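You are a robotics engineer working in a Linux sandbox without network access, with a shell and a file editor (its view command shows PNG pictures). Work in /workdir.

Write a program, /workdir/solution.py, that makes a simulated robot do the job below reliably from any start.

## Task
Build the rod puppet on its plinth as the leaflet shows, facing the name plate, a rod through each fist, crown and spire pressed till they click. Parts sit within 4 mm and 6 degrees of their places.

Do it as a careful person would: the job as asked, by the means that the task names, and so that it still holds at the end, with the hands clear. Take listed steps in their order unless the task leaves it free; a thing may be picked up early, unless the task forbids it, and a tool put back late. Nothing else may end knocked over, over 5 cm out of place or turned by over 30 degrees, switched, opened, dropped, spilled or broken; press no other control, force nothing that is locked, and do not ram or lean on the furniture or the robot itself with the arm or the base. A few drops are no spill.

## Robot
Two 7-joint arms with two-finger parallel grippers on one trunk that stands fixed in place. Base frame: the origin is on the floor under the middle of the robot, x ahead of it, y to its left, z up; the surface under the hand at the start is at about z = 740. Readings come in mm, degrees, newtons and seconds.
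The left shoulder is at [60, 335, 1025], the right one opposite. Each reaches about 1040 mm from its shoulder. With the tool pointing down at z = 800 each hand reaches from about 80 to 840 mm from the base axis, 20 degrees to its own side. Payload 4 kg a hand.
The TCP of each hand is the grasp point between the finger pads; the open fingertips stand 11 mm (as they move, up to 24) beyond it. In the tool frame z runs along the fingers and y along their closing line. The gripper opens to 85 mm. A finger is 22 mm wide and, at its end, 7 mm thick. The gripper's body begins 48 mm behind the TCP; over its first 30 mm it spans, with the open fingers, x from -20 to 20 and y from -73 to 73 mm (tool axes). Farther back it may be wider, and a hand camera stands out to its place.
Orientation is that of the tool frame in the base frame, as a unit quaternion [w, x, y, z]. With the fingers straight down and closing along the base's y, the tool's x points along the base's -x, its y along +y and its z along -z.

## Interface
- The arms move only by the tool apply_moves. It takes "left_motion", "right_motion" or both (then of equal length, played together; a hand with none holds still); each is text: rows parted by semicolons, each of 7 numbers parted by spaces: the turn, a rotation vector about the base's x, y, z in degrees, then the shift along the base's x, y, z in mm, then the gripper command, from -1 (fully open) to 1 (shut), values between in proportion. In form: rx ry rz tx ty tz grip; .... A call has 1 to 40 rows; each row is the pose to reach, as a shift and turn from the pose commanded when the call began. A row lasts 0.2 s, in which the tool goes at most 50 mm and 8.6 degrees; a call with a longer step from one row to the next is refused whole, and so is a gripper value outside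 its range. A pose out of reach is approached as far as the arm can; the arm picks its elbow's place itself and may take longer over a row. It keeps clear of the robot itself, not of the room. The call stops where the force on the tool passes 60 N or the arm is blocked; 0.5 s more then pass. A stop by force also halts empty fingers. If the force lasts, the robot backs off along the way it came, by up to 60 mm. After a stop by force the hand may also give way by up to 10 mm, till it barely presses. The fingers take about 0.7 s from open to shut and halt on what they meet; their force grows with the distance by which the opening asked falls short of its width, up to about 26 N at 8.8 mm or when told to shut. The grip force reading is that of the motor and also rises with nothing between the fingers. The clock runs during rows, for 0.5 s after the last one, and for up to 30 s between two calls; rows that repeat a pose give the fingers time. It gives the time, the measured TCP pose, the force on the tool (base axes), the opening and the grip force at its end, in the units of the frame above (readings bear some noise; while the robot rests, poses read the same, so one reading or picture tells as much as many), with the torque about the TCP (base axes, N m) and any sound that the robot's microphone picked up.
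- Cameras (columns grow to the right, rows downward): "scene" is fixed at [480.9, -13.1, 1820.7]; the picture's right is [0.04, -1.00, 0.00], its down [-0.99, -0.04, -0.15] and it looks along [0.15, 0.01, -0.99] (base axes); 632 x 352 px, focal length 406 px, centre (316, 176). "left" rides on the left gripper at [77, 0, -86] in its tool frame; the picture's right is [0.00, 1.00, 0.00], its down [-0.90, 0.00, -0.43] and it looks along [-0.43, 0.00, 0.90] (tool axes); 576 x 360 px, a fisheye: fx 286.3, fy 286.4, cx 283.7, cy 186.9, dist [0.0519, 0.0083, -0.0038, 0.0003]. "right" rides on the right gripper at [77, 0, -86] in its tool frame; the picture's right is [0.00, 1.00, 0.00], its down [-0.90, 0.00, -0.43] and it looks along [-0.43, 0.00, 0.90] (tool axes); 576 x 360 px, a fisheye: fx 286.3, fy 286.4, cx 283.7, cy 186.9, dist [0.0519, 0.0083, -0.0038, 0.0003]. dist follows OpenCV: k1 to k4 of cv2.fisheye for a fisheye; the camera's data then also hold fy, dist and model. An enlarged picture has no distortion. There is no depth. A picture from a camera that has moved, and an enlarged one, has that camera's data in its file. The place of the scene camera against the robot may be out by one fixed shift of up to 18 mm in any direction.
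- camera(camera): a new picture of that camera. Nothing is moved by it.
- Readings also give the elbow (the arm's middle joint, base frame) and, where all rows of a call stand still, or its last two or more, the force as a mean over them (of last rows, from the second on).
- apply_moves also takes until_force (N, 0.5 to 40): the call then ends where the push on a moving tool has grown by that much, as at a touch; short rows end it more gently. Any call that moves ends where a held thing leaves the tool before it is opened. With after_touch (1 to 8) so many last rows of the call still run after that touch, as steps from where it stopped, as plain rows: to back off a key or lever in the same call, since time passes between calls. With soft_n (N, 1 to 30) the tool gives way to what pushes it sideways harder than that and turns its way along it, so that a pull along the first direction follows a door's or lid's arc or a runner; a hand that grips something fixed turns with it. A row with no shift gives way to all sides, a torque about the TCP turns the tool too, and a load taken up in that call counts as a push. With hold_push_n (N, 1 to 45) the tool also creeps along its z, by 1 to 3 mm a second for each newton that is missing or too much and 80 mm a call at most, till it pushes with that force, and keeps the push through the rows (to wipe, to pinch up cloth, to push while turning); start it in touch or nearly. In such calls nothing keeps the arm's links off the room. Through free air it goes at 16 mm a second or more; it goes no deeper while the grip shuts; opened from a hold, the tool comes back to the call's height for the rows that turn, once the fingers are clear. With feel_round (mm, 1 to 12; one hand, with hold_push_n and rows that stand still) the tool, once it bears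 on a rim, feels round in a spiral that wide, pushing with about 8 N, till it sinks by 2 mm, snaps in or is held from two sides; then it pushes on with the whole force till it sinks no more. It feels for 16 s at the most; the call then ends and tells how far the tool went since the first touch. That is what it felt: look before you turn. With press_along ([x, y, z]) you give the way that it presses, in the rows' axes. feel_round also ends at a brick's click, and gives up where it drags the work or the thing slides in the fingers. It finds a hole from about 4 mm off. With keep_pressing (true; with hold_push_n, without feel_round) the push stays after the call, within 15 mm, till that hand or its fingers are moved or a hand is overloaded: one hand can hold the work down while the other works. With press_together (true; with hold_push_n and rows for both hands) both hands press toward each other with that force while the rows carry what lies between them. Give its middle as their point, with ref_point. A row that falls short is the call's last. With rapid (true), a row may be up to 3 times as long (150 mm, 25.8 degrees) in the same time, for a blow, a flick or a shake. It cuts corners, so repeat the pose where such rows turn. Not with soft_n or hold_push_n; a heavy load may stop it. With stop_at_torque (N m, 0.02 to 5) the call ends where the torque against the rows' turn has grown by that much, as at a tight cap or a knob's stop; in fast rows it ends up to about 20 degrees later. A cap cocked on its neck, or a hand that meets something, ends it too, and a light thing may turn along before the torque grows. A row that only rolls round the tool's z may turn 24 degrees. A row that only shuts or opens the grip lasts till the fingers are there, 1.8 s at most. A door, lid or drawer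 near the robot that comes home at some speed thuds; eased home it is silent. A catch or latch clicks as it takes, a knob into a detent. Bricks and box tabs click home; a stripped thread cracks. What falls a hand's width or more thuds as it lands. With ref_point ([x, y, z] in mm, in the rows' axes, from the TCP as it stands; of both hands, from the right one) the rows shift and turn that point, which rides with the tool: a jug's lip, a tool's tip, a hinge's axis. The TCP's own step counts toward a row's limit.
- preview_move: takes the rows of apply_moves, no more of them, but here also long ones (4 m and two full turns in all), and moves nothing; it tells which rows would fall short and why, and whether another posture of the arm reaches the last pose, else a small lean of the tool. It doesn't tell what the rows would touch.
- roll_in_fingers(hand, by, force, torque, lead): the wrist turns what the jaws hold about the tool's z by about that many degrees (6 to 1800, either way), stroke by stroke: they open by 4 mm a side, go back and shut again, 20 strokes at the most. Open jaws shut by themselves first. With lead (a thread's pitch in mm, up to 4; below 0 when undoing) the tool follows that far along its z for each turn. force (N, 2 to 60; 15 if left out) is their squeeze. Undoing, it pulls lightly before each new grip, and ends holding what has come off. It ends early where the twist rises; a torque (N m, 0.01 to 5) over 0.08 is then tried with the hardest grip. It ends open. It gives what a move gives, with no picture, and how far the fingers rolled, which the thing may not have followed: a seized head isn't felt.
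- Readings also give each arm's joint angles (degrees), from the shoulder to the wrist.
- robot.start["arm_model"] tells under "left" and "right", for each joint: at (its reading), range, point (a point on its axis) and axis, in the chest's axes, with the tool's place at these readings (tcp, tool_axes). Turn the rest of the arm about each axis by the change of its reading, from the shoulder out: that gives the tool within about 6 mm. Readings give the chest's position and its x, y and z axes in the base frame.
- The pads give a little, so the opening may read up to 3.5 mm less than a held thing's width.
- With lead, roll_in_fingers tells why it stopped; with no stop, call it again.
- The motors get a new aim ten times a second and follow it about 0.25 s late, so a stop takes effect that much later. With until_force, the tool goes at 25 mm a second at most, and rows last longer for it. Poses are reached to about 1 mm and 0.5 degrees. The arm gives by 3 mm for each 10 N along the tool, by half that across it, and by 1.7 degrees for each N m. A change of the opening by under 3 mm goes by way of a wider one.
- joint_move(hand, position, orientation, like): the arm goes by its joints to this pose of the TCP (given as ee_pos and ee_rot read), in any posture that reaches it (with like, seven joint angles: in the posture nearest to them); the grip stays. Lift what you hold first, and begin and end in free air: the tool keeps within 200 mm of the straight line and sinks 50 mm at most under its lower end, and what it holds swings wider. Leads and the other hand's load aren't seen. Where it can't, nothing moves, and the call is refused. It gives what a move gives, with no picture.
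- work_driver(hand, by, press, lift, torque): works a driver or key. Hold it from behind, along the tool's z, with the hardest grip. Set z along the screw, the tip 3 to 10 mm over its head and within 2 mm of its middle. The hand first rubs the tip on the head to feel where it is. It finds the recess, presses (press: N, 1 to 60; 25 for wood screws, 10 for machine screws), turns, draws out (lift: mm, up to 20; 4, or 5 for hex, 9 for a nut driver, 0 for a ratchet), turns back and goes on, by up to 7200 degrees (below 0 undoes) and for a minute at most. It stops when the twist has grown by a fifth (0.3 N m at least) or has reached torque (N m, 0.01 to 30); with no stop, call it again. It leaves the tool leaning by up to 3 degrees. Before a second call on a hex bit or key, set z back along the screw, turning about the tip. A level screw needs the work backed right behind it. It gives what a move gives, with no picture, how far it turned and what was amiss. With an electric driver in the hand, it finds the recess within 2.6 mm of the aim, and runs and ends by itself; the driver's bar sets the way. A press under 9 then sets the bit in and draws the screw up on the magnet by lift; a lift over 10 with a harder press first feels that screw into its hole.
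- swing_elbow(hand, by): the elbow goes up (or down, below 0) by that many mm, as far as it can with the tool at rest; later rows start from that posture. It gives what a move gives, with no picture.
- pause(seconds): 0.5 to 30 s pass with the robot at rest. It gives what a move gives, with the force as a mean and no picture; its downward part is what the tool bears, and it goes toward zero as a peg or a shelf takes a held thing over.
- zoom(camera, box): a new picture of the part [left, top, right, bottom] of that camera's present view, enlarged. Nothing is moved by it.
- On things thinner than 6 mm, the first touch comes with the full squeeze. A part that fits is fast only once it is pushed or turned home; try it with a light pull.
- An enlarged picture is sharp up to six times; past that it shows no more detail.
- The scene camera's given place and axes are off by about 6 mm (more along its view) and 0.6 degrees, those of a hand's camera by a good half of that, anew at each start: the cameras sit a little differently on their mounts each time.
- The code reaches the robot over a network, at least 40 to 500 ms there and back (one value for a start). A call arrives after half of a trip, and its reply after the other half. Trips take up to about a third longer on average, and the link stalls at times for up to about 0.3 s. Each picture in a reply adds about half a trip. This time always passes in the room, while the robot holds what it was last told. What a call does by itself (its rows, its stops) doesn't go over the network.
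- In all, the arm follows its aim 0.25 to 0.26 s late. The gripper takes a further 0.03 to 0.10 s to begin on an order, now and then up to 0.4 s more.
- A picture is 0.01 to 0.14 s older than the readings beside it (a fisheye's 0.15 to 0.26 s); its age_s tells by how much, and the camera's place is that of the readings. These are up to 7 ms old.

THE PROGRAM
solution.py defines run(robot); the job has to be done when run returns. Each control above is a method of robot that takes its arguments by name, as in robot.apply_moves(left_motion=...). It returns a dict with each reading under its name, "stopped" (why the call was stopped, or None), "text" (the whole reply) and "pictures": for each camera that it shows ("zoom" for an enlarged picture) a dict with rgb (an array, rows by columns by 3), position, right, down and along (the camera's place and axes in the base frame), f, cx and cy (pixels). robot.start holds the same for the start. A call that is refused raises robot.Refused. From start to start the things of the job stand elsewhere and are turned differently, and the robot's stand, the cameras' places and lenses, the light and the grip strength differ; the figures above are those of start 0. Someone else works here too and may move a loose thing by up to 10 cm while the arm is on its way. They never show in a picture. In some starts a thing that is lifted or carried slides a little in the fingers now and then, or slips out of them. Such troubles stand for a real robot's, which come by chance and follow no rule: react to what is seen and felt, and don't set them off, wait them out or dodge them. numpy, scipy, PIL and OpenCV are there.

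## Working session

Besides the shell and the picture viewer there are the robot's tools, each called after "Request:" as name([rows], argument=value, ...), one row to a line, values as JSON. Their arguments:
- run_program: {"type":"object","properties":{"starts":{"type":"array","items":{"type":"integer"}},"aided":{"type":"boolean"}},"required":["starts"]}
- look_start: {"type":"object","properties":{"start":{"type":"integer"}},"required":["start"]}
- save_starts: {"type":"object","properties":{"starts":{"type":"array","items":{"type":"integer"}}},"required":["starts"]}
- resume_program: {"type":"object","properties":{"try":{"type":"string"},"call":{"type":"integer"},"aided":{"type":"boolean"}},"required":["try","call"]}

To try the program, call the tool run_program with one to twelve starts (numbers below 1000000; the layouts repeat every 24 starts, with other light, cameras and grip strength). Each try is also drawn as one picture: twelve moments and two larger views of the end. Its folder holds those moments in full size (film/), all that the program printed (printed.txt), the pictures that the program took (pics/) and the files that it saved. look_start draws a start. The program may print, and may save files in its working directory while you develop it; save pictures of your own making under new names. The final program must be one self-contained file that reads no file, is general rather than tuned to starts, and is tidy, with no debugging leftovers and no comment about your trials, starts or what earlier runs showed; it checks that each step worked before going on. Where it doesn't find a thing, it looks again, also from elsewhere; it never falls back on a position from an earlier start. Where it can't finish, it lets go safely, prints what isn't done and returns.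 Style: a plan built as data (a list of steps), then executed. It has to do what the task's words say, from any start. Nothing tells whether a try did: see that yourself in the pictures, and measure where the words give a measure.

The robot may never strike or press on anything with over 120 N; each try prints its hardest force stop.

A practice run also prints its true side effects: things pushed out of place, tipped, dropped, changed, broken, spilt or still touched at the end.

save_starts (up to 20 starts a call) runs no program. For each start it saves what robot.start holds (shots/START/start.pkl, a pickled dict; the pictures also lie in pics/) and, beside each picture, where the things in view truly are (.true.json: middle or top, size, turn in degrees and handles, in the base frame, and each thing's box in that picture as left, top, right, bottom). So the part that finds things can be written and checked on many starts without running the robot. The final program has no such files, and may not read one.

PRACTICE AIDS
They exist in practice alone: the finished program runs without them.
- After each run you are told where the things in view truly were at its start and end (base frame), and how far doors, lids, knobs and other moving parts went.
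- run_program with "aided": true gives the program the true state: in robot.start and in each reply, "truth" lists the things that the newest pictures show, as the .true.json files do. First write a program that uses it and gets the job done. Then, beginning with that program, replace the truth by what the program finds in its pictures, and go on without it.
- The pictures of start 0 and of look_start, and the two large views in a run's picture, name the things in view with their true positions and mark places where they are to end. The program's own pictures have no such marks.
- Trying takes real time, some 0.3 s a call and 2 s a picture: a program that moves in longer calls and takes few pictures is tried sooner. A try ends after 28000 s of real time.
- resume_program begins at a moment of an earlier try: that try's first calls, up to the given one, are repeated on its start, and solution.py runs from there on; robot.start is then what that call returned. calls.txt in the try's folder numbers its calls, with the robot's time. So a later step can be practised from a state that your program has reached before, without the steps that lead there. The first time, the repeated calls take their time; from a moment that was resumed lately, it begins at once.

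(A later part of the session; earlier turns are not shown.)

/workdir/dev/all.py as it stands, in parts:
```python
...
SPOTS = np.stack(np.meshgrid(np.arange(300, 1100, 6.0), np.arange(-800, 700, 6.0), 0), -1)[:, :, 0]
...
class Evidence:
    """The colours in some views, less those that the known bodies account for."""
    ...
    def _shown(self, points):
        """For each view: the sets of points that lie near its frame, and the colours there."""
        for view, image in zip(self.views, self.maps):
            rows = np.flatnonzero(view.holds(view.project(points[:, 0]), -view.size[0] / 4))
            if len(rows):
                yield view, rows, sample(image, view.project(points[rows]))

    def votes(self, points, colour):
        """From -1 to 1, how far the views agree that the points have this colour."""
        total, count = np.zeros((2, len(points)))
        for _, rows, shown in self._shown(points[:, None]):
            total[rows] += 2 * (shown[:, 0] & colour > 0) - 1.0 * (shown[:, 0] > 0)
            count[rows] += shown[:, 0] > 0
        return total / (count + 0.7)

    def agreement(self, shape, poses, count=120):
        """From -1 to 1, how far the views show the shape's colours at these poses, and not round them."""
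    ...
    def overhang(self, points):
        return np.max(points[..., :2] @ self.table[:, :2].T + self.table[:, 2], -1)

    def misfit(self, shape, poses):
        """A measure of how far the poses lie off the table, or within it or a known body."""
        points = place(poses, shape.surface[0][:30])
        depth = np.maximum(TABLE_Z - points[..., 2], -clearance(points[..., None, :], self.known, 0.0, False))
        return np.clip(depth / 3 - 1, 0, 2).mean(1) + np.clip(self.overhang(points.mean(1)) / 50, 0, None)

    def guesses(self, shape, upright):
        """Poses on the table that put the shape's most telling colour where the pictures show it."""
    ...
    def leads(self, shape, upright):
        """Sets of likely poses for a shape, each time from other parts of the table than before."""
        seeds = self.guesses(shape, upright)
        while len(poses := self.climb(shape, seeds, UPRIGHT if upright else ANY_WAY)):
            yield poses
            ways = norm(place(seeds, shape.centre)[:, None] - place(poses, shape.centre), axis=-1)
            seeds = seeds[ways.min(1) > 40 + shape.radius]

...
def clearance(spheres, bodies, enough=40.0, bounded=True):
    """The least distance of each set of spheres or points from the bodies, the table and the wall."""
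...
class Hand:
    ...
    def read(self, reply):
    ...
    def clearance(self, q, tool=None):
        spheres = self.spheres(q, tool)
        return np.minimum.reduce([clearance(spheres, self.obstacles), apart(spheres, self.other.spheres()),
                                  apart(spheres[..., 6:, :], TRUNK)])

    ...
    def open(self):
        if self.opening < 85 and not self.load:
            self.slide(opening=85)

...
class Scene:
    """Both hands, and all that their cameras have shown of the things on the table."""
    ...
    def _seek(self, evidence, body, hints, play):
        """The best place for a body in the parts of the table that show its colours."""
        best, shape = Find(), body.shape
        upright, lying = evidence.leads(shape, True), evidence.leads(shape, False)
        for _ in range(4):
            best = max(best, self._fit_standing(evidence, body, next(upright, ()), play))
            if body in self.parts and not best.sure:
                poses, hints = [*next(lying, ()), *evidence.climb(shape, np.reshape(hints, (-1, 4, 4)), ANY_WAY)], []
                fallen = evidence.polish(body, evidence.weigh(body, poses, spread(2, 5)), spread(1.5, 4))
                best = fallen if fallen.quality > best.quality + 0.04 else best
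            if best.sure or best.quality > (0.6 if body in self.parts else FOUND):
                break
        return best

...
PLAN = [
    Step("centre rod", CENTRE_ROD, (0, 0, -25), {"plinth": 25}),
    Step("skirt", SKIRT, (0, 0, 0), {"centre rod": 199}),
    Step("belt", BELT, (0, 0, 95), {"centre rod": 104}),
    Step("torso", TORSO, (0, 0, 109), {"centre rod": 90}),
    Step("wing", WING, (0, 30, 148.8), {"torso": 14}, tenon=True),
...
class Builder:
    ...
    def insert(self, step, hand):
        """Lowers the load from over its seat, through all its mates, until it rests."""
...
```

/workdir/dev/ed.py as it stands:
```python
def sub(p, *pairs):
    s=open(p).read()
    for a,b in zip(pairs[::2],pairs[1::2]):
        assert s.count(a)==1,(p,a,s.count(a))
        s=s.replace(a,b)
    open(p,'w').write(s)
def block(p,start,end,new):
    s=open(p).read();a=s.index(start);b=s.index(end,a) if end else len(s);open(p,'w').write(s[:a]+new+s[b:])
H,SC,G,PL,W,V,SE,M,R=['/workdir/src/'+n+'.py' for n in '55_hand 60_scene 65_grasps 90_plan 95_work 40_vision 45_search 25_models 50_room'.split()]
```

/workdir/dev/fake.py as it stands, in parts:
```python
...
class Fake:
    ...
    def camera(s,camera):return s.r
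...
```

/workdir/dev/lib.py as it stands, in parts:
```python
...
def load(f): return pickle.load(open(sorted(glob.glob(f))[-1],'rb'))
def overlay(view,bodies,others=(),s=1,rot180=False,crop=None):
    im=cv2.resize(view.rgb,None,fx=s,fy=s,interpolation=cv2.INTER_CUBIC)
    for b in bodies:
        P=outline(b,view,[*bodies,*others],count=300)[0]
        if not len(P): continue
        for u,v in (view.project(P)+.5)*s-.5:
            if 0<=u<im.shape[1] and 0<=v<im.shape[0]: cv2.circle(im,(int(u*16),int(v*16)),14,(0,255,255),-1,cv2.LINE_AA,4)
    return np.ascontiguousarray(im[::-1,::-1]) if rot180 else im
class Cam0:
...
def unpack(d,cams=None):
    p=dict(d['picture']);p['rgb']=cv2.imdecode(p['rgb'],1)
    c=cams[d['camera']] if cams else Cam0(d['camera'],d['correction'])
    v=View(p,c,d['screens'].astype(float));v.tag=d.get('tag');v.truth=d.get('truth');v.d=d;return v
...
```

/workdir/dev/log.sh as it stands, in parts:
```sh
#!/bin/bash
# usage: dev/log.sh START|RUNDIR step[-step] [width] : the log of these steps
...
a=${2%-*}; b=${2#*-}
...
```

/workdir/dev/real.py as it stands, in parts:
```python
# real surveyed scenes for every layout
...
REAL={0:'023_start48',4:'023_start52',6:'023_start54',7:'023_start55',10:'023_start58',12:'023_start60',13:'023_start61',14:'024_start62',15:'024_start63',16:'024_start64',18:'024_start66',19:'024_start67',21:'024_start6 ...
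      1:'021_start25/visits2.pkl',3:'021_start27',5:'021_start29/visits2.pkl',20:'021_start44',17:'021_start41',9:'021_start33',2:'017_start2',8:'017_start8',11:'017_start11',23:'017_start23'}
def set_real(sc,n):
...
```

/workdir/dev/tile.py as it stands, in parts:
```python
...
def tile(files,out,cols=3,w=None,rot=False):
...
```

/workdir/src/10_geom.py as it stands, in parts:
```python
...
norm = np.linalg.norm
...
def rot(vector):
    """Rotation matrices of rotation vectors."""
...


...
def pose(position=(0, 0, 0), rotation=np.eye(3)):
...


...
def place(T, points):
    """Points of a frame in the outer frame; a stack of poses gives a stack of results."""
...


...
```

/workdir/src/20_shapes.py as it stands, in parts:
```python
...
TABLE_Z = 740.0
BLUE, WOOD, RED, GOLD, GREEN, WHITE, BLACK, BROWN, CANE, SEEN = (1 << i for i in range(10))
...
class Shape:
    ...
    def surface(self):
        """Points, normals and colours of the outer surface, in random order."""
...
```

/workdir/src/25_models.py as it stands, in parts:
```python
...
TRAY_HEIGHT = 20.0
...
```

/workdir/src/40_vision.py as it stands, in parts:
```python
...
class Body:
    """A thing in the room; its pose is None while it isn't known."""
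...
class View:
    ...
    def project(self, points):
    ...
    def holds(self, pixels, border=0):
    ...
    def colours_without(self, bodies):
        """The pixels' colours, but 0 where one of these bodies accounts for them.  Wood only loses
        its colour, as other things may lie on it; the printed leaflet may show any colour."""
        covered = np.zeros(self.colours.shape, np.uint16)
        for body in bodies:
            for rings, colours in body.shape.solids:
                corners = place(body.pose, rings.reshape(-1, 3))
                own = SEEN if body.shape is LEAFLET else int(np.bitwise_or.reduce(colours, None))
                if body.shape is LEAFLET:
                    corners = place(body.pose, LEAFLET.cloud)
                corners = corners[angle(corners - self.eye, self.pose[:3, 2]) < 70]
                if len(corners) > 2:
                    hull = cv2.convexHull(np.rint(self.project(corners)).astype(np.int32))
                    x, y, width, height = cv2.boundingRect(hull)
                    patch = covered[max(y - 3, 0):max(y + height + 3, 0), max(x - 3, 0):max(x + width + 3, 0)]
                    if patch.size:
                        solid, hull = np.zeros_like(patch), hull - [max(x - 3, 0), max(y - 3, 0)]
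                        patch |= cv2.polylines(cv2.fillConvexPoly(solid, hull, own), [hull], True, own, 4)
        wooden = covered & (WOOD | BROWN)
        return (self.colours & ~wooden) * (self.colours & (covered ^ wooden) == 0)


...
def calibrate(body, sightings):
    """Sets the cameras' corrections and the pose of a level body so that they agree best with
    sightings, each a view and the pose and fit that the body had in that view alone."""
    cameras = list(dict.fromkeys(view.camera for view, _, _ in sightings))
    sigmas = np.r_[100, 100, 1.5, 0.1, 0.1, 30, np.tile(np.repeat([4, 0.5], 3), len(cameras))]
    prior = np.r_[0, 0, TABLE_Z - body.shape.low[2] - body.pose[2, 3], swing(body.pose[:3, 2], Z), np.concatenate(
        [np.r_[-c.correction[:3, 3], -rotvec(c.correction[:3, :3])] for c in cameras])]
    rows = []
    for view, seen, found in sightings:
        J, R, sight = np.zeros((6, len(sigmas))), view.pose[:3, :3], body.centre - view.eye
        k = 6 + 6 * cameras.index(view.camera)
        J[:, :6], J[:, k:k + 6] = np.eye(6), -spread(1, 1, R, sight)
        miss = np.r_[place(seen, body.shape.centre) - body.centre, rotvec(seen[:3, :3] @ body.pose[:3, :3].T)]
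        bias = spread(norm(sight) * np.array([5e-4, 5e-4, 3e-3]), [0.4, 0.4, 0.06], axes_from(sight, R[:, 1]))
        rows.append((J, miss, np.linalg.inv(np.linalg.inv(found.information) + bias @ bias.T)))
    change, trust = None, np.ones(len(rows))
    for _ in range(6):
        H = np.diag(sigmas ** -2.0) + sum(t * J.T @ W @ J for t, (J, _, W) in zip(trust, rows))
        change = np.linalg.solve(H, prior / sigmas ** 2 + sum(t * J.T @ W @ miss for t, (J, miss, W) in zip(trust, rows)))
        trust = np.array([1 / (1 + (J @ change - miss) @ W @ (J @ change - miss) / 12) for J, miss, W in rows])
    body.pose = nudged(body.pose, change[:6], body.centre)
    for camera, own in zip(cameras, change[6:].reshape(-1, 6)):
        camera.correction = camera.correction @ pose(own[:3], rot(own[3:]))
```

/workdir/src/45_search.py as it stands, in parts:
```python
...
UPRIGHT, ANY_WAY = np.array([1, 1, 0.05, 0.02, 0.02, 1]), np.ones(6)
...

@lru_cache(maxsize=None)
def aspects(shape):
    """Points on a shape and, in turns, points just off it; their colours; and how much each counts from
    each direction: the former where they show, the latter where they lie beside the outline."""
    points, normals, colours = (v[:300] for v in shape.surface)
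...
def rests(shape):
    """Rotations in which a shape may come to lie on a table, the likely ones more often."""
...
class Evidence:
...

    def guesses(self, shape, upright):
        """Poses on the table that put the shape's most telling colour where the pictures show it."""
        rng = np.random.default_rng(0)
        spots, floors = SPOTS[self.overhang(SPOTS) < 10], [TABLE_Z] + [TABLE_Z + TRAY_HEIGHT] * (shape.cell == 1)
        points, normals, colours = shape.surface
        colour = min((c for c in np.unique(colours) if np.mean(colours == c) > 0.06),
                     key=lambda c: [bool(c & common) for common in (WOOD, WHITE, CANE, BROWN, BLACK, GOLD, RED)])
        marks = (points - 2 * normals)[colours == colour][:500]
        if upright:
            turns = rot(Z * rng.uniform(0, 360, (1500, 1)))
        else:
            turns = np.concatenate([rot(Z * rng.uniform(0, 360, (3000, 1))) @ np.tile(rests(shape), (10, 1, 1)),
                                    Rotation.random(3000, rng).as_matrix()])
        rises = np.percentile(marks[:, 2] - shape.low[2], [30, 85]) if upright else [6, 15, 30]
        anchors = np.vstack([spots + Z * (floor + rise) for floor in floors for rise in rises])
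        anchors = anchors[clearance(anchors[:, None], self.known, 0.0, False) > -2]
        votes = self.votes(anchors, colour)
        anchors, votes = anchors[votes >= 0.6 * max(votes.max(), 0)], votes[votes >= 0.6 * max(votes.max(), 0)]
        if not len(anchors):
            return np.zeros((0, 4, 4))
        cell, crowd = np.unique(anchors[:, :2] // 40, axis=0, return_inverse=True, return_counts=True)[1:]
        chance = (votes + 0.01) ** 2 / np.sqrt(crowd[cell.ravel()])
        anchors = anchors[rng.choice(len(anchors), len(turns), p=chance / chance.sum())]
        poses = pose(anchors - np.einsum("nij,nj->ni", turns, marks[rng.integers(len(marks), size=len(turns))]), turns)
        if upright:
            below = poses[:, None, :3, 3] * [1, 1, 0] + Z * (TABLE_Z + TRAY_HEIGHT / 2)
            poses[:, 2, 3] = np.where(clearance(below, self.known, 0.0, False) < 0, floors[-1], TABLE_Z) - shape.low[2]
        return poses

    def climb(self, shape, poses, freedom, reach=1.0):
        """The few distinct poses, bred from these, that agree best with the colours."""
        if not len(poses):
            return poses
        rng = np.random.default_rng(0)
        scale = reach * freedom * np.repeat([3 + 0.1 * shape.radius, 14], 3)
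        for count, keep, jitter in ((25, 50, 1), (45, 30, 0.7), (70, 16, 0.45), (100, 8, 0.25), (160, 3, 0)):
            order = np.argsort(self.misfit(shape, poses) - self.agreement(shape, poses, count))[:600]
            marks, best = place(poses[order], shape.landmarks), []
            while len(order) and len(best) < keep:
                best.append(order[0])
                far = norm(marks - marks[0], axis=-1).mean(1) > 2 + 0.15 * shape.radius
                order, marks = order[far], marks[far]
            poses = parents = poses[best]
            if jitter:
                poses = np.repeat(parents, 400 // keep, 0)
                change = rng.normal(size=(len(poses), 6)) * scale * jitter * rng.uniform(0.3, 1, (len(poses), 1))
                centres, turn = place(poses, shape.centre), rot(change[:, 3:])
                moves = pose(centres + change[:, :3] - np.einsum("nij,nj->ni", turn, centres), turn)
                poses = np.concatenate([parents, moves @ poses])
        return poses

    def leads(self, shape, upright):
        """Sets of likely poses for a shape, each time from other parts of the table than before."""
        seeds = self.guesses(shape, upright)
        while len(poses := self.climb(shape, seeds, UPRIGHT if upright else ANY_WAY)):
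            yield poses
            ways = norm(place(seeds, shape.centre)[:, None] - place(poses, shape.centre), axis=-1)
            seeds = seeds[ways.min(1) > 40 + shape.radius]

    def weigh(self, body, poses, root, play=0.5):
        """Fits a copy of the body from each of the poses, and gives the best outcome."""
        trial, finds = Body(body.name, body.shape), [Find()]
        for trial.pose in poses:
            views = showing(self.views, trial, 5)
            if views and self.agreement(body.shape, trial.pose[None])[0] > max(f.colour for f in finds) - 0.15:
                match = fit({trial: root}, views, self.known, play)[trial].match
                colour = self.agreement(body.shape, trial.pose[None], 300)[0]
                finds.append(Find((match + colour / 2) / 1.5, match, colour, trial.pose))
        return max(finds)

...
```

```bash
cd /workdir; cat dev/replay.py; cat dev/sve.py; ls runs/021_start41 runs/011_start17 | head -60
```

```text
# replays a recorded survey offline: replay.py RUN [visits file]
from fake import *
def replay(run,name='visits.pkl',verbose=True,hook=None):
    run=f'runs/{run}' if '_' in run else rundir(run);n=int(run.split('start')[1])
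    rec=pickle.load(open(f'{run}/{name}','rb'));robot=Fake(n%24)
    sc=Scene(robot,[Body(s.name,s.shape) for s in PLAN]);cams={h.side:h.camera for h in sc.hands}
    for h in sc.hands: h.go=lambda *a,**k:0;h.camera.name=h.side
    visits=iter(rec['visits'])
    sc._pictures=lambda *a:[unpack(d,cams) for d in next(visits,[])]
    T=[x for x in truth_of(n%24) if x['name'] in NAMES];bids=[]
    def err(body,P):
        c=[x for x in T if globals()[NAMES[x['name']]] is body.shape]
        if P is None: return 999
        if not c:
            if body in sc.trays: return norm((true_trays(T)[1-sc.trays.index(body)].pose-P)[:3,3])
            return 0
        return min(norm(place(P,body.shape.centre)-x['centre']) for x in c)
    weigh=Evidence.weigh
    def spy(ev,body,poses,root,play=.5):
        f=weigh(ev,body,poses,root,play)
        if f.quality>.2: bids.append((body.name,'lying' if root[3,3]>3 else 'stand',f'{f.quality:.2f}({f.match:.2f},{f.colour:.2f})',round(err(body,f.pose)),f))
        return f
    Evidence.weigh=spy;t=time.time()
    if hook: hook(sc)
    try: sc.survey()
    except Lost as e: print(e)
    Evidence.weigh=weigh
    if verbose:
        print(run,f'{time.time()-t:.0f}s missing',[b.name for b in sc.things if b.pose is None],'errors',{b.name:round(err(b,b.pose)) for b in sc.known if err(b,b.pose)>3})
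        print('  true ',*[f'{a}/{b[0]} {q}' for a,b,q,e,f in bids if e<15 and not f.sure],sep=', ')
        print('  false',*[f'{a}/{b[0]} {q} ({e})' for a,b,q,e,f in bids if e>=15 and f.quality>.35],sep=', ')
    return sc,bids
if __name__=='__main__':
    for a in sys.argv[1:]: replay(*a.split(':'))
# survey errors against the truth: sve.py RUNDIR...
from fake import *
for run in sys.argv[1:]:
    n=int(run.split('start')[1]);A=load(f'{run}/visits.pkl')['after'];T=[x for x in truth_of(n%24) if x['name'] in NAMES];out=[]
    for name,P in A.items():
        S=SHAPES[name];c=[x for x in T if globals()[NAMES[x['name']]] is S]
        if P is None: out.append(f'{name} MISSING');continue
        if not c: continue
        x=min(c,key=lambda x:norm(place(P,S.centre)-x['centre']));e=norm(place(P,S.centre)-x['centre'])
        if x['tilt']>5 or angle(P[:3,2],Z)>5: out.append(f"[{name} e={e:.1f} tilt {angle(P[:3,2],Z):.0f}/{x['tilt']} yaw {np.degrees(np.arctan2(P[1,0],P[0,0])):.0f}/{x['yaw']:.0f} low {place(P,S.cloud)[:,2].min():.1f}]")
        elif e>3.5 or not S.round and abs(wrap(np.degrees(np.arctan2(P[1,0],P[0,0]))-x['yaw']))>4: out.append(f"{name} e={e:.1f} yaw {wrap(np.degrees(np.arctan2(P[1,0],P[0,0]))-x['yaw']):.0f}")
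    print(n,n%24,*out,sep='; ')
runs/011_start17:
calls.txt
film.png
log.txt
printed.txt
solution.py
survey.pkl

runs/021_start41:
calls.txt
film
film.png
log.txt
looks
pics
printed.txt
solution.py
state_00.pkl
state_01.pkl
state_02.pkl
state_03.pkl
state_04.pkl
visits.pkl
```

```bash
cd /workdir; ls -d runs/*_start{17,41,65,89}; grep -n "surveyed" runs/025_start89/log.txt; python3 dev/sve.py runs/025_start89; grep -n "REAL=" -A2 dev/real.py | cut -c200-400; python3 - <<'EOF'
import sys;sys.path.insert(0,'/workdir/dev')
from real import *
A=load('runs/025_start89/visits.pkl')['after']
for n in ('left forearm','right forearm','limb tray'): print(n,A[n])
EOF
```

```text
runs/011_start17
runs/021_start41
runs/025_start89
91:   # surveyed; missing: ['right forearm']
427:   # surveyed; missing: []
920:   # surveyed; missing: []
1067:   # surveyed; missing: []
1301:   # surveyed; missing: ['right forearm']
1422:   # surveyed; missing: []
89; 17; [left upper arm e=1.6 tilt 86/90 yaw -31/-31 low 759.4]; [right upper arm e=2.3 tilt 86/90 yaw 148/148 low 761.6]; right forearm MISSING
start67',21:'024_start69',22:'024_start70',


left forearm [[   0.      1.     -0.01  687.51]
 [  -1.      0.      0.   -309.95]
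 [   0.      0.01    1.    778.41]
 [   0.      0.      0.      1.  ]]
right forearm None
limb tray [[   0.01    1.     -0.    688.47]
 [  -1.      0.01   -0.   -394.97]
 [  -0.     -0.      1.    740.  ]
 [   0.      0.      0.      1.  ]]ls: cannot access 'runs/*_start65': No such file or directory
```

```bash
cd /workdir; cat > dev/t35.py <<'EOF'
from replay import *
run=sys.argv[1];rec=load(f'runs/{run}/{sys.argv[2]}');name=sys.argv[3]
A=rec['after'];P=np.array(sys.argv[4].split(','),float)
cams={n:Cam0(n) for n in('left','right')}
V=[]
for vis in rec['visits']:
    for d in vis: V.append(unpack(d))
S=SHAPES[name]
ims=[]
V=[v for v in V if v.holds(v.project(P[None]),20).all()]
V.sort(key=lambda v:-v.lens['f']/norm(P-v.eye))
B=[Body(name,S,A[name])] if A[name] is not None else []
for v in V[:6]:
    s=norm(P-v.eye)/v.lens['f'];h=70/s;m=v.project(P[None])[0];k=330/(2*h)
    im=overlay(v,B,s=k);ims.append(cv2.getRectSubPix(im,(330,330),tuple((m*k).tolist())))
im=np.vstack([np.hstack(ims[:3]),np.hstack((ims+ims)[3:6])]);cv2.imwrite('dev/t.png',im[...,::-1])
print(A[name])
EOF
python3 dev/t35.py 025_start89 visits2.pkl "right forearm" 633,-369,766
```

```text
[[  -0.83    0.55   -0.09  649.02]
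 [  -0.55   -0.79    0.25 -392.39]
 [   0.06    0.26    0.96  776.61]
 [   0.      0.      0.      1.  ]]
```

View /workdir/dev/t.png

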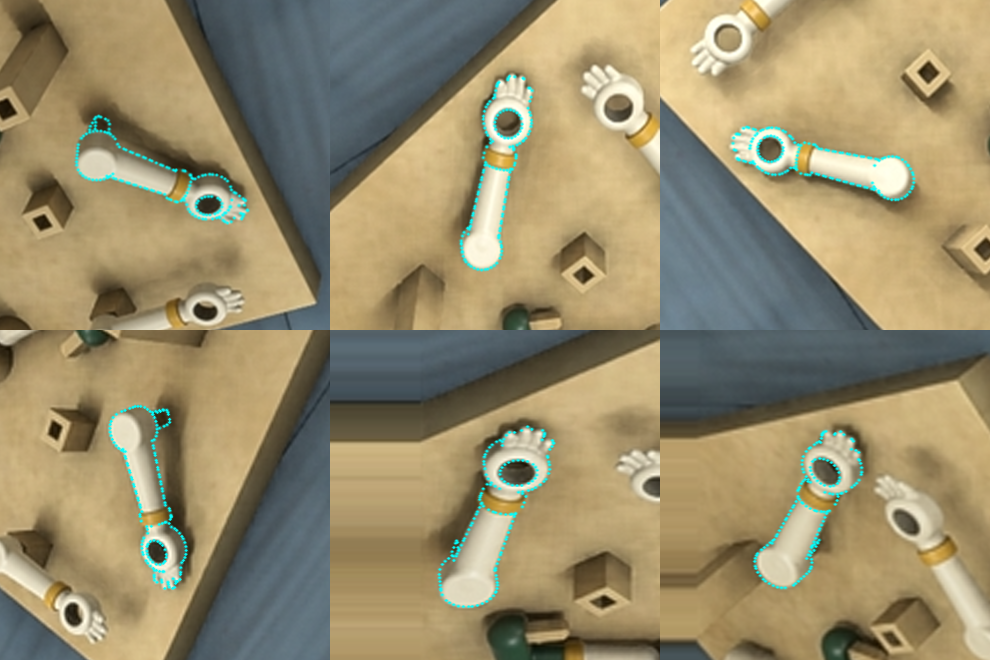

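```bash
cd /workdir; sed -i "s#17:'021_start41'#17:'025_start89/visits2.pkl'#" dev/real.py; python3 dev/t35.py 025_start72 visits4.pkl "head" 754,227,758; (time python3 dev/replay.py 025_start89) 2>&1 | cut -c1-900
```

```text
None
runs/025_start89 58s missing ['right forearm'] errors {}
  true 
  false

real	0m58.802s
user	0m56.603s
sys	0m2.381s
```

View /workdir/dev/t.png

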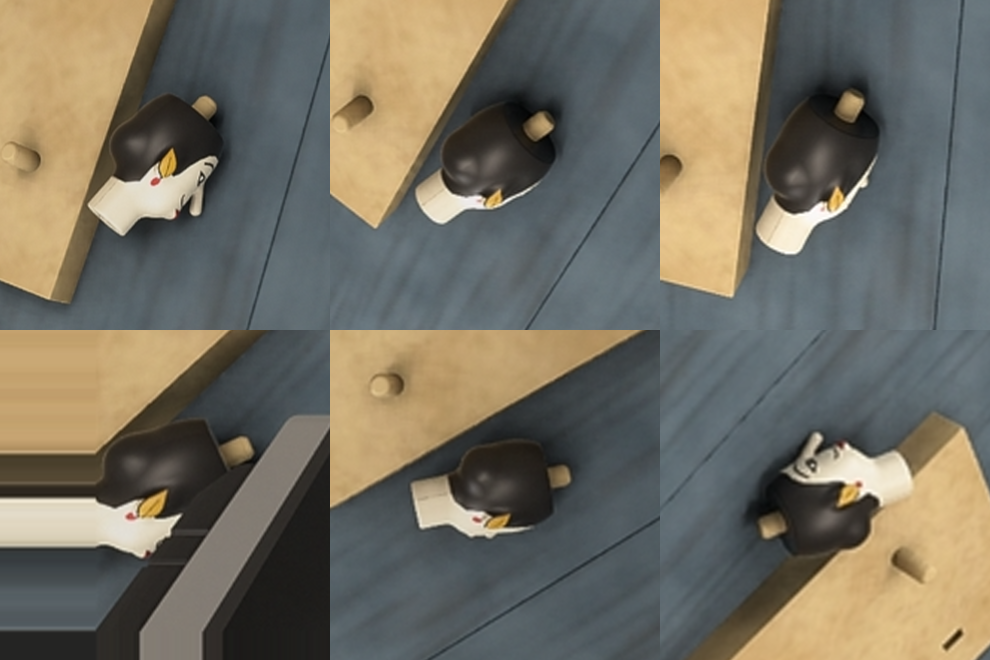

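```bash
cd /workdir; cat > dev/seek.py <<'EOF'
# the evidence of a recorded survey, with one body left out
from fake import *
def scene_of(run,name):
    rec=load(f'runs/{run}/{name}');n=int(run.split('start')[1]);robot=Fake(n%24)
    sc=Scene(robot,[Body(s.name,s.shape) for s in PLAN]);cams={h.side:h.camera for h in sc.hands}
    st=load(f'runs/{run}/state_01.pkl');sc.table=st['table']
    for h,d in zip(sc.hands,st['hands']): h.camera.correction,h.camera.colour_table=d['correction'],d['colour_table']
    V=[unpack(d,cams) for vis in rec['visits'] for d in vis]
    for b in sc.things: b.pose=rec['after'][b.name]
    return sc,V,{b.name:b for b in sc.things}
CASES=[('025_start72','visits4.pkl','head',(754,227,758)),('025_start72','visits5.pkl','head',(754,227,758)),('025_start89','visits.pkl','right forearm',(633,-369,772)),('025_start89','visits5.pkl','right forearm',(633,-369,772)),('021_start41','visits.pkl','right forearm',(633,-369,772))]
if __name__=='__main__':
  for run,f,name,P in CASES:
    sc,V,B=scene_of(run,f);b=B[name];b.pose=None;ev=Evidence(V,sc.known,sc.table);S=b.shape;t=time.time()
    print(run,f,len(V),'views')
    for up in (True,False):
        seeds=ev.guesses(S,up);d=norm(place(seeds,S.centre)-P,axis=1);print('  upright',up,'seeds',len(seeds),'near',(d<15).sum(),(d<30).sum())
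        for k,poses in zip(range(4),ev.leads(S,up)):
            print('    ',[(place(T,S.centre).round().astype(int).tolist(),round(a,2),round(m,2)) for T,a,m in zip(poses,ev.agreement(S,poses).tolist(),ev.misfit(S,poses).tolist())])
    print('  ',time.time()-t)
EOF
python3 dev/seek.py
```

```text
025_start72 visits4.pkl 21 views
  upright True seeds 1500 near 0 23
     [([1060, -671, 773], 0.36, 0.0), ([1066, -625, 772], 0.32, 0.0), ([1052, -657, 773], 0.32, 0.0)]
     [([1079, -503, 773], 0.39, 0.0), ([1084, -520, 773], 0.32, 0.0), ([1077, -516, 773], 0.26, 0.0)]
     [([1016, -733, 773], 0.19, 0.0), ([1019, -743, 773], 0.14, 0.0), ([1051, -754, 773], 0.16, 0.0)]
     [([1086, -445, 773], 0.17, 0.0), ([1088, -436, 773], 0.13, 0.0), ([1094, -441, 773], 0.04, 0.0)]
  upright False seeds 6000 near 35 146
     [([1084, -647, 766], 0.54, 0.0), ([1079, -610, 772], 0.49, 0.0), ([1091, -647, 762], 0.53, 0.0)]
     [([1080, -499, 778], 0.61, 0.0), ([1074, -525, 776], 0.56, 0.0), ([1075, -502, 777], 0.5, 0.0)]
     [([999, -632, 802], 0.47, 0.0), ([1081, -725, 762], 0.5, 0.0), ([1083, -736, 759], 0.52, 0.0)]
     [([1012, -477, 813], 0.34, 0.0), ([920, -752, 762], 0.35, 0.01), ([1020, -480, 805], 0.34, 0.0)]
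   6.744340658187866Traceback (most recent call last):
  File "/workdir/dev/seek.py", line 14, in <module>
    sc,V,B=scene_of(run,f);b=B[name];b.pose=None;ev=Evidence(V,sc.known,sc.table);S=b.shape;t=time.time()
           ~~~~~~~~^^^^^^^
  File "/workdir/dev/seek.py", line 4, in scene_of
    rec=load(f'runs/{run}/{name}');n=int(run.split('start')[1]);robot=Fake(n%24)
  File "/workdir/dev/lib.py", line 7, in load
    def load(f): return pickle.load(open(sorted(glob.glob(f))[-1],'rb'))
                                         ~~~~~~~~~~~~~~~~~~~~^^^^
IndexError: list index out of range
```

```bash
cd /workdir; ls runs/025_start72/*.pkl runs/025_start89/vis*; sed -i "s/('025_start72','visits5.pkl','head'/('025_start72','visits3.pkl','head'/" dev/seek.py; python3 - <<'EOF'
import re
s=open('/workdir/dev/seek.py').read().replace("for run,f,name,P in CASES:","for run,f,name,P in CASES[2:]:");open('/workdir/dev/seek.py','w').write(s)
EOF
python3 dev/seek.py
```

```text
runs/025_start72/scene1.pkl
runs/025_start72/scene2.pkl
runs/025_start72/scene3.pkl
runs/025_start72/scene4.pkl
runs/025_start72/state_00.pkl
runs/025_start72/state_01.pkl
runs/025_start72/state_02.pkl
runs/025_start72/state_03.pkl
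runs/025_start72/state_04.pkl
runs/025_start72/state_05.pkl
runs/025_start72/state_06.pkl
runs/025_start72/state_07.pkl
runs/025_start72/state_08.pkl
runs/025_start72/state_09.pkl
runs/025_start72/state_10.pkl
runs/025_start72/state_11.pkl
runs/025_start72/state_12.pkl
runs/025_start72/visits.pkl
runs/025_start72/visits2.pkl
runs/025_start72/visits3.pkl
runs/025_start72/visits4.pkl
runs/025_start89/visits.pkl
runs/025_start89/visits2.pkl
runs/025_start89/visits3.pkl
runs/025_start89/visits4.pkl
runs/025_start89/visits5.pkl
runs/025_start89/visits6.pkl
025_start89 visits.pkl 30 views
  upright True seeds 1500 near 0 0
     [([682, -302, 753], -0.66, 0.0), ([674, -301, 753], -0.68, 0.0), ([670, -283, 753], -0.69, 0.0)]
  upright False seeds 6000 near 3950 6000
     [([633, -371, 766], 0.71, 0.0), ([629, -368, 777], 0.6, 0.0), ([632, -365, 772], 0.61, 0.0)]
   7.252909421920776
025_start89 visits5.pkl 24 views
  upright True seeds 1500 near 0 0
     [([610, -51, 754], -0.81, 0.0), ([626, -59, 754], -0.84, 0.0), ([638, -74, 754], -0.84, 0.0)]
  upright False seeds 6000 near 0 0
     [([913, -176, 774], -0.01, 0.0), ([913, -187, 775], -0.01, 0.0), ([925, -149, 757], -0.01, 0.0)]
     [([963, 25, 773], 0.22, 0.0), ([985, 69, 797], 0.08, 0.0), ([983, 59, 796], 0.07, 0.0)]
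     [([937, -57, 789], -0.01, 0.0), ([939, -61, 779], -0.01, 0.0), ([937, -57, 782], -0.01, 0.0)]
     [([899, -275, 775], -0.01, 0.0), ([901, -273, 798], -0.01, 0.0), ([899, -274, 785], -0.01, 0.0)]
   3.557884693145752
021_start41 visits.pkl 30 views
  upright True seeds 1500 near 0 0
     [([723, -403, 753], -0.32, 0.01), ([735, -407, 753], -0.33, 0.02), ([752, -396, 754], -0.58, 0.0)]
  upright False seeds 6000 near 0 0
     [([731, -469, 763], 0.18, 0.0), ([728, -477, 771], 0.1, 0.0), ([728, -472, 753], 0.06, 0.0)]
   2.1656558513641357
```

```bash
cd /workdir; cat > dev/t36.py <<'EOF'
from seek import *
for run,f,name,P in CASES[:1]+CASES[2:]:
    sc,V,B=scene_of(run,f);b=B[name];b.pose=None;ev=Evidence(V,sc.known,sc.table);S=b.shape
    spots=SPOTS[ev.overhang(SPOTS)<10];A=np.vstack([spots+Z*(fl+r) for fl in(740,760) for r in(6,15,30)]);A=A[clearance(A[:,None],ev.known,0.,False)>-2]
    near=norm(A-P,axis=1)<40;reach=np.minimum(norm(A-[60,335,1025],axis=1),norm(A-[60,-335,1025],axis=1))<1000
    cs=S.surface[2];print(run,f,B['leaflet'].pose[:2,3],{int(c):round(np.mean(cs==c),2) for c in np.unique(cs)})
    for c in np.unique(cs):
        if np.mean(cs==c)>.06:
            v=ev.votes(A,c);far=~near&reach;print('  colour',c,'near',np.sort(v[near])[::-1][[0,2,10]],'elsewhere',np.sort(v[far])[::-1][[0,2,10,100,1000]],A[far][v[far].argmax()])
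EOF
python3 dev/t36.py
```

```text
025_start72 visits4.pkl [ 906.98 -194.2 ] {2: np.float64(0.05), 32: np.float64(0.4), 64: np.float64(0.45), 72: np.float64(0.06), 96: np.float64(0.04)}
  colour 32 near [0.96 0.96 0.95] elsewhere [0.97 0.97 0.93 0.91 0.85] [750.  82. 746.]
  colour 64 near [0.96 0.96 0.96] elsewhere [0.91 0.88 0.85 0.81 0.09] [948. 502. 746.]
025_start89 visits.pkl [ 940.44 -108.25] {2: np.float64(0.09), 8: np.float64(0.08), 32: np.float64(0.82)}
  colour 2 near [-0.9  -0.93 -0.93] elsewhere [0.91 0.91 0.91 0.9  0.74] [942. 514. 755.]
  colour 8 near [ 0.36 -0.31 -0.63] elsewhere [0. 0. 0. 0. 0.] [ 540. -686.  746.]
  colour 32 near [0.95 0.95 0.95] elsewhere [0.96 0.96 0.91 0.9  0.81] [702. 166. 746.]
025_start89 visits5.pkl [ 939.8  -108.27] {2: np.float64(0.09), 8: np.float64(0.08), 32: np.float64(0.82)}
  colour 2 near [-0.66 -0.66 -0.68] elsewhere [0.92 0.92 0.92 0.91 0.88] [1002.  502.  755.]
  colour 8 near [-0.92 -0.92 -0.92] elsewhere [0. 0. 0. 0. 0.] [ 480. -470.  746.]
  colour 32 near [ 0.26  0.16 -0.16] elsewhere [0.96 0.94 0.93 0.92 0.85] [ 606. -314.  746.]
021_start41 visits.pkl [ 939.11 -106.51] {2: np.float64(0.09), 8: np.float64(0.08), 32: np.float64(0.82)}
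  colour 2 near [-0.9  -0.92 -0.93] elsewhere [0.92 0.91 0.91 0.91 0.81] [924. 496. 790.]
  colour 8 near [ 0.07 -0.31 -0.63] elsewhere [0.43 0.   0.   0.   0.  ] [ 732. -464.  766.]
  colour 32 near [0.95 0.95 0.95] elsewhere [0.96 0.96 0.94 0.91 0.88] [714. 124. 746.]
```

```bash
cd /workdir; cat > /tmp/e4.py <<'EOF'
import sys; sys.path.insert(0,'/workdir/dev')
from ed import *
sub(V,'''        """The pixels' colours, but 0 where one of these bodies accounts for them.  Wood only loses
        its colour, as other things may lie on it; the printed leaflet may show any colour."""''',
'''        """The pixels' colours, but 0 where one of these bodies accounts for them.  Wood counts as
        table, as other things may lie on it; the printed leaflet may show any colour."""''',
'''        return (self.colours & ~wooden) * (self.colours & (covered ^ wooden) == 0)''',
'''        as_table = self.colours & ~wooden | np.uint16(BLUE) * (self.colours & wooden > 0)
        return as_table * (self.colours & (covered ^ wooden) == 0)''')
sub(SE,'''        """From -1 to 1, how far the views agree that the points have this colour."""
        total, count = np.zeros((2, len(points)))
        for _, rows, shown in self._shown(points[:, None]):
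            total[rows] += 2 * (shown[:, 0] & colour > 0) - 1.0 * (shown[:, 0] > 0)
''','''        """From -1 to 1, how far the views agree that the points have this colour and not the table's."""
        total, count = np.zeros((2, len(points)))
        for _, rows, shown in self._shown(points[:, None]):
            own, plain = shown[:, 0] & colour > 0, shown[:, 0] & BLUE & ~colour > 0
            total[rows] += own * (2.0 - plain) - (shown[:, 0] > 0)
''')
EOF
python3 /tmp/e4.py; cat > dev/t36.py <<'EOF'
from seek import *
def show(sc,V,b,P):
    keep=b.pose;b.pose=None;ev=Evidence(V,sc.known,sc.table);S=b.shape
    spots=SPOTS[ev.overhang(SPOTS)<10];A=np.vstack([spots+Z*(fl+r) for fl in(740,760) for r in(6,15,30)]);A=A[clearance(A[:,None],ev.known,0.,False)>-2]
    near=norm(A-P,axis=1)<S.radius+10;reach=np.minimum(norm(A-[60,335,1025],axis=1),norm(A-[60,-335,1025],axis=1))<1000
    cs=S.surface[2]
    for c in np.unique(cs):
        if np.mean(cs==c)>.06:
            v=ev.votes(A,int(c));far=~near&reach;print(f'  {b.name} colour',c,f'{np.mean(cs==c):.2f}','near',np.sort(v[near])[::-1][[0,2,10]],'elsewhere',np.sort(v[far])[::-1][[0,2,10,100,1000]],A[far][v[far].argmax()])
    b.pose=keep
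for run,f,name,P in CASES[:1]+CASES[2:3]+[('025_start89','visits5.pkl','right forearm',(606,-314,746))]+CASES[4:]:
    sc,V,B=scene_of(run,f);print(run,f);show(sc,V,B[name],P)
    if run=='021_start41':
        for n in ('left upper arm','crown','spire','collar','belt','skirt','torso','wing','left hand rod','centre rod'): show(sc,V,B[n],B[n].centre)
EOF
python3 dev/t36.py
```

```text
025_start72 visits4.pklTraceback (most recent call last):
  File "/workdir/dev/t36.py", line 12, in <module>
    sc,V,B=scene_of(run,f);print(run,f);show(sc,V,B[name],P)
                                        ~~~~^^^^^^^^^^^^^^^^
  File "/workdir/dev/t36.py", line 9, in show
    v=ev.votes(A,int(c));far=~near&reach;print(f'  {b.name} colour',c,f'{np.mean(cs==c):.2f}','near',np.sort(v[near])[::-1][[0,2,10]],'elsewhere',np.sort(v[far])[::-1][[0,2,10,100,1000]],A[far][v[far].argmax()])
  File "/workdir/dev/all.py", line 916, in votes
    own, plain = shown[:, 0] & colour > 0, shown[:, 0] & BLUE & ~colour > 0
                                           ~~~~~~~~~~~~~~~~~~~^~~~~~~~~
OverflowError: Python integer -33 out of bounds for uint16
```

```bash
cd /workdir; python3 - <<'EOF'
import sys; sys.path.insert(0,'/workdir/dev')
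from ed import *
sub(SE,"shown[:, 0] & BLUE & ~colour > 0","shown[:, 0] & (BLUE & ~colour) > 0")
EOF
python3 dev/t36.py | sed 's/  */ /g'
```

```text
025_start72 visits4.pkl
 head colour 32 0.40 near [0.96 0.96 0.95] elsewhere [0.93 0.93 0.92 0.91 0.85] [900. 520. 746.]
 head colour 64 0.45 near [0.96 0.96 0.96] elsewhere [0.91 0.85 0.85 0.64 0. ] [948. 502. 746.]
025_start89 visits.pkl
 right forearm colour 2 0.09 near [-0.9 -0.9 -0.92] elsewhere [0.91 0.91 0.91 0.9 0.74] [942. 514. 755.]
 right forearm colour 8 0.08 near [ 0.36 -0.31 -0.63] elsewhere [0. 0. 0. 0. 0.] [ 540. -686. 746.]
 right forearm colour 32 0.82 near [0.95 0.95 0.95] elsewhere [0.92 0.91 0.91 0.9 0.81] [ 444. -254. 746.]
025_start89 visits5.pkl
 right forearm colour 2 0.09 near [-0.66 -0.66 -0.68] elsewhere [0.92 0.92 0.92 0.91 0.88] [1002. 502. 755.]
 right forearm colour 8 0.08 near [-0.94 -0.94 -0.94] elsewhere [0. 0. 0. 0. 0.] [ 480. -470. 746.]
 right forearm colour 32 0.82 near [0.64 0.57 0.32] elsewhere [0.93 0.93 0.93 0.92 0.85] [ 552. -440. 746.]
021_start41 visits.pkl
 right forearm colour 2 0.09 near [-0.9 -0.9 -0.92] elsewhere [0.92 0.91 0.91 0.91 0.81] [924. 496. 790.]
 right forearm colour 8 0.08 near [ 0.07 -0.31 -0.63] elsewhere [0.43 0. 0. 0. 0. ] [ 732. -464. 766.]
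 right forearm colour 32 0.82 near [0.95 0.95 0.95] elsewhere [0.94 0.94 0.94 0.91 0.88] [ 714. -488. 770.]
 left upper arm colour 2 0.07 near [-0.47 -0.88 -0.91] elsewhere [0.92 0.91 0.91 0.91 0.81] [924. 496. 790.]
 left upper arm colour 8 0.07 near [ 0.16 -0.16 -0.47] elsewhere [0.43 0.07 0. 0. 0. ] [ 732. -464. 766.]
 left upper arm colour 16 0.39 near [0.94 0.94 0.94] elsewhere [0.6 0.6 0.34 0. 0. ] [ 762. -464. 770.]
 left upper arm colour 32 0.47 near [0.94 0.94 0.94] elsewhere [0.95 0.95 0.95 0.91 0.88] [ 648. -392. 770.]
 crown colour 8 0.36 near [0.94 0.94 0.93] elsewhere [0.43 0.07 0. 0. 0. ] [ 732. -464. 766.]
 crown colour 12 0.60 near [0.94 0.94 0.93] elsewhere [0.43 0.07 0. 0. 0. ] [ 732. -464. 766.]
 spire colour 4 1.00 near [0.97 0.97 0.96] elsewhere [0. 0. 0. 0. 0.] [ 540. -698. 746.]
 collar colour 8 1.00 near [0.96 0.96 0.82] elsewhere [0.43 0.24 0.12 0. 0. ] [ 732. -464. 766.]
 belt colour 4 1.00 near [0.97 0.97 0.96] elsewhere [0.7 0.48 0.28 0. 0. ] [588. 94. 775.]
 skirt colour 418 1.00 near [0.96 0.96 0.96] elsewhere [0.95 0.95 0.95 0.91 0.88] [600. 82. 746.]
 torso colour 16 0.82 near [0.92 0.84 0.75] elsewhere [0.6 0.6 0.34 0. 0. ] [ 762. -464. 770.]
 torso colour 48 0.13 near [0.93 0.93 0.93] elsewhere [0.95 0.95 0.95 0.91 0.88] [ 648. -392. 770.]
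 wing colour 8 0.16 near [0.79 0.7 0.6 ] elsewhere [0.47 0.37 0.22 0. 0. ] [810. 340. 755.]
 wing colour 28 0.80 near [0.92 0.8 0.72] elsewhere [0.77 0.75 0.6 0. 0. ] [798. 340. 746.]
 left hand rod colour 4 0.24 near [0. 0. 0.] elsewhere [0. 0. 0. 0. 0.] [ 540. -698. 746.]
 left hand rod colour 256 0.76 near [0.7 0.57 0.21] elsewhere [0.88 0.85 0.74 0.09 0. ] [576. 184. 755.]
 centre rod colour 256 1.00 near [ 0. 0. -0.06] elsewhere [0.88 0.85 0.74 0.15 0. ] [576. 184. 755.]
```

```bash
cd /workdir; cat > /tmp/e5.py <<'EOF'
import sys; sys.path.insert(0,'/workdir/dev')
from ed import *
block(SE,'    def guesses(self','    def climb(self','''    def clues(self, shape, upright):
        """For the two most telling colours of a shape: points just under its skin that bear the colour,
        places over the table where it may be, and the votes of the views for it there."""
        points, normals, colours = shape.surface
        main = sorted((int(c) for c in np.unique(colours) if np.mean(colours == c) > 0.06),
                      key=lambda c: [bool(c & common) for common in (WOOD, WHITE, CANE, BROWN, BLACK, GOLD, RED)])
        is_part = shape.cell == 1
        for colour in main[:2]:
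            marks = (points - 2 * normals)[colours == colour][:500]
            rises = np.percentile(marks[:, 2] - shape.low[2], [30, 85]) if upright else [6, 15, 30]
            places = np.vstack([SPOTS[self.overhang(SPOTS) < (-10 - min(floor + rise, 50) if is_part else 10)]
                                + Z * (TABLE_Z + floor + rise) for floor in (0, TRAY_HEIGHT)[:1 + is_part] for rise in rises])
            places = places[clearance(places[:, None], self.known, 0.0, False) > -2]
            places = places[norm(abs(places) - SHOULDERS, axis=1) < (REACH if is_part else np.inf)]
            yield marks, places, self.votes(places, colour)

    def guesses(self, shape, upright, marks, places, votes):
        """Poses that put one of the marks at one of the places with the most votes."""
        rng = np.random.default_rng(0)
        if upright:
            turns = rot(Z * rng.uniform(0, 360, (1500, 1)))
        else:
            turns = np.concatenate([rot(Z * rng.uniform(0, 360, (3000, 1))) @ np.tile(rests(shape), (10, 1, 1)),
                                    Rotation.random(3000, rng).as_matrix()])
        places, votes = places[votes >= 0.6 * votes.max()], votes[votes >= 0.6 * votes.max()]
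        cell, crowd = np.unique(places[:, :2] // 40, axis=0, return_inverse=True, return_counts=True)[1:]
        chance = votes ** 2 / np.sqrt(crowd[cell.ravel()])
        places = places[rng.choice(len(places), len(turns), p=chance / chance.sum())]
        poses = pose(places - np.einsum("nij,nj->ni", turns, marks[rng.integers(len(marks), size=len(turns))]), turns)
        if upright:
            below = poses[:, None, :3, 3] * [1, 1, 0] + Z * (TABLE_Z + TRAY_HEIGHT / 2)
            on_tray = (clearance(below, self.known, 0.0, False) < 0) & (shape.cell == 1)
            poses[:, 2, 3] = TABLE_Z + TRAY_HEIGHT * on_tray - shape.low[2]
        return poses

''')
block(SE,'    def leads(self','    def weigh(self','''    def leads(self, shape, upright):
        """Sets of likely poses for a shape: by its colours in turn, each time from other places than before."""
        clues = list(self.clues(shape, upright))
        while clues:
            marks, places, votes = clues.pop(0)
            if votes.max(initial=0) > 0.05:
                poses = self.climb(shape, self.guesses(shape, upright, marks, places, votes), UPRIGHT if upright else ANY_WAY)
                yield poses
                rest = norm(places[:, None] - place(poses, shape.centre), axis=-1).min(1) > 30 + shape.radius
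                clues.append((marks, places[rest], votes[rest]))

''')
sub(SE,'''

@lru_cache(maxsize=None)
def aspects''','''SHOULDERS, REACH = np.array([60, 335, 1025.0]), 1010.0


@lru_cache(maxsize=None)
def aspects''')
sub(SC,"        for _ in range(4):\n            best = max(best, self._fit_standing","        for _ in range(6):\n            best = max(best, self._fit_standing")
EOF
python3 /tmp/e5.py; grep -n "SHOULDERS, REACH" -B3 -A3 src/45_search.py; cat > dev/t37.py <<'EOF'
from seek import *
for run,f,name,P in CASES[:1]+CASES[2:3]+[('025_start89','visits5.pkl','right forearm',(606,-314,746))]+CASES[4:]:
    sc,V,B=scene_of(run,f);b=B[name];b.pose=None;t=time.time();ev=Evidence(V,sc.known,sc.table)
    best=sc._seek(ev,b,[],0.5);print(run,f,name,best.quality,best.match,best.colour,best.pose is not None and place(best.pose,b.shape.centre),round(time.time()-t))
EOF
python3 dev/t37.py; dev/log.sh 025_start89 9-9 150 | tail -5; cat runs/025_start89/printed.txt | tail -20
```

```text
4-UPRIGHT, ANY_WAY = np.array([1, 1, 0.05, 0.02, 0.02, 1]), np.ones(6)
5-DIRECTIONS = heading(137.508 * np.arange(80), np.degrees(np.arcsin(np.linspace(-0.99, 0.99, 80))))
6-SPOTS = np.stack(np.meshgrid(np.arange(300, 1100, 6.0), np.arange(-800, 700, 6.0), 0), -1)[:, :, 0]
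7:SHOULDERS, REACH = np.array([60, 335, 1025.0]), 1010.0
8-
9-
10-@lru_cache(maxsize=None)
025_start72 visits4.pkl head 0.6480819880262257 0.730452749116872 0.4833404658449334 [754.73 227.34 758.75] 26
025_start89 visits.pkl right forearm 0.7988320688340981 0.8624726345737816 0.6715509373547313 [ 633.66 -369.11  767.33] 8
025_start89 visits5.pkl right forearm 0.7258989408238854 0.8616199362892041 0.4544569498932482 [ 583.35 -436.41  752.02] 7
021_start41 visits.pkl right forearm 0.7639214969835474 0.8337239318068768 0.6243166273368886 [ 633.88 -368.81  767.21] 13
torso: the right hand finds no clear way
torso: the right hand finds no clear way
torso: the right hand finds no clear way
torso: the right hand finds no clear way
collar: the right hand finds no clear way
collar: the right hand finds no clear way
collar: the right hand finds no clear way
left upper arm: the left hand finds no clear way
left upper arm: the left hand finds no clear way
left upper arm: the left hand finds no clear way
left upper arm: the left hand finds no clear way
right upper arm: the fingers didn't close on the right upper arm
right upper arm: the right upper arm can't be made out in the fingers
left forearm: the left forearm can't be made out
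left forearm: neither hand can fit the left forearm as it is held
left forearm: the left forearm can't be made out
left forearm: the left forearm can't be made out
left forearm: the left forearm has turned in the fingers
Stopped, as the left forearm couldn't be fitted.
Not done: left forearm, right forearm, left hand rod, right hand rod, head, crown, spire
```

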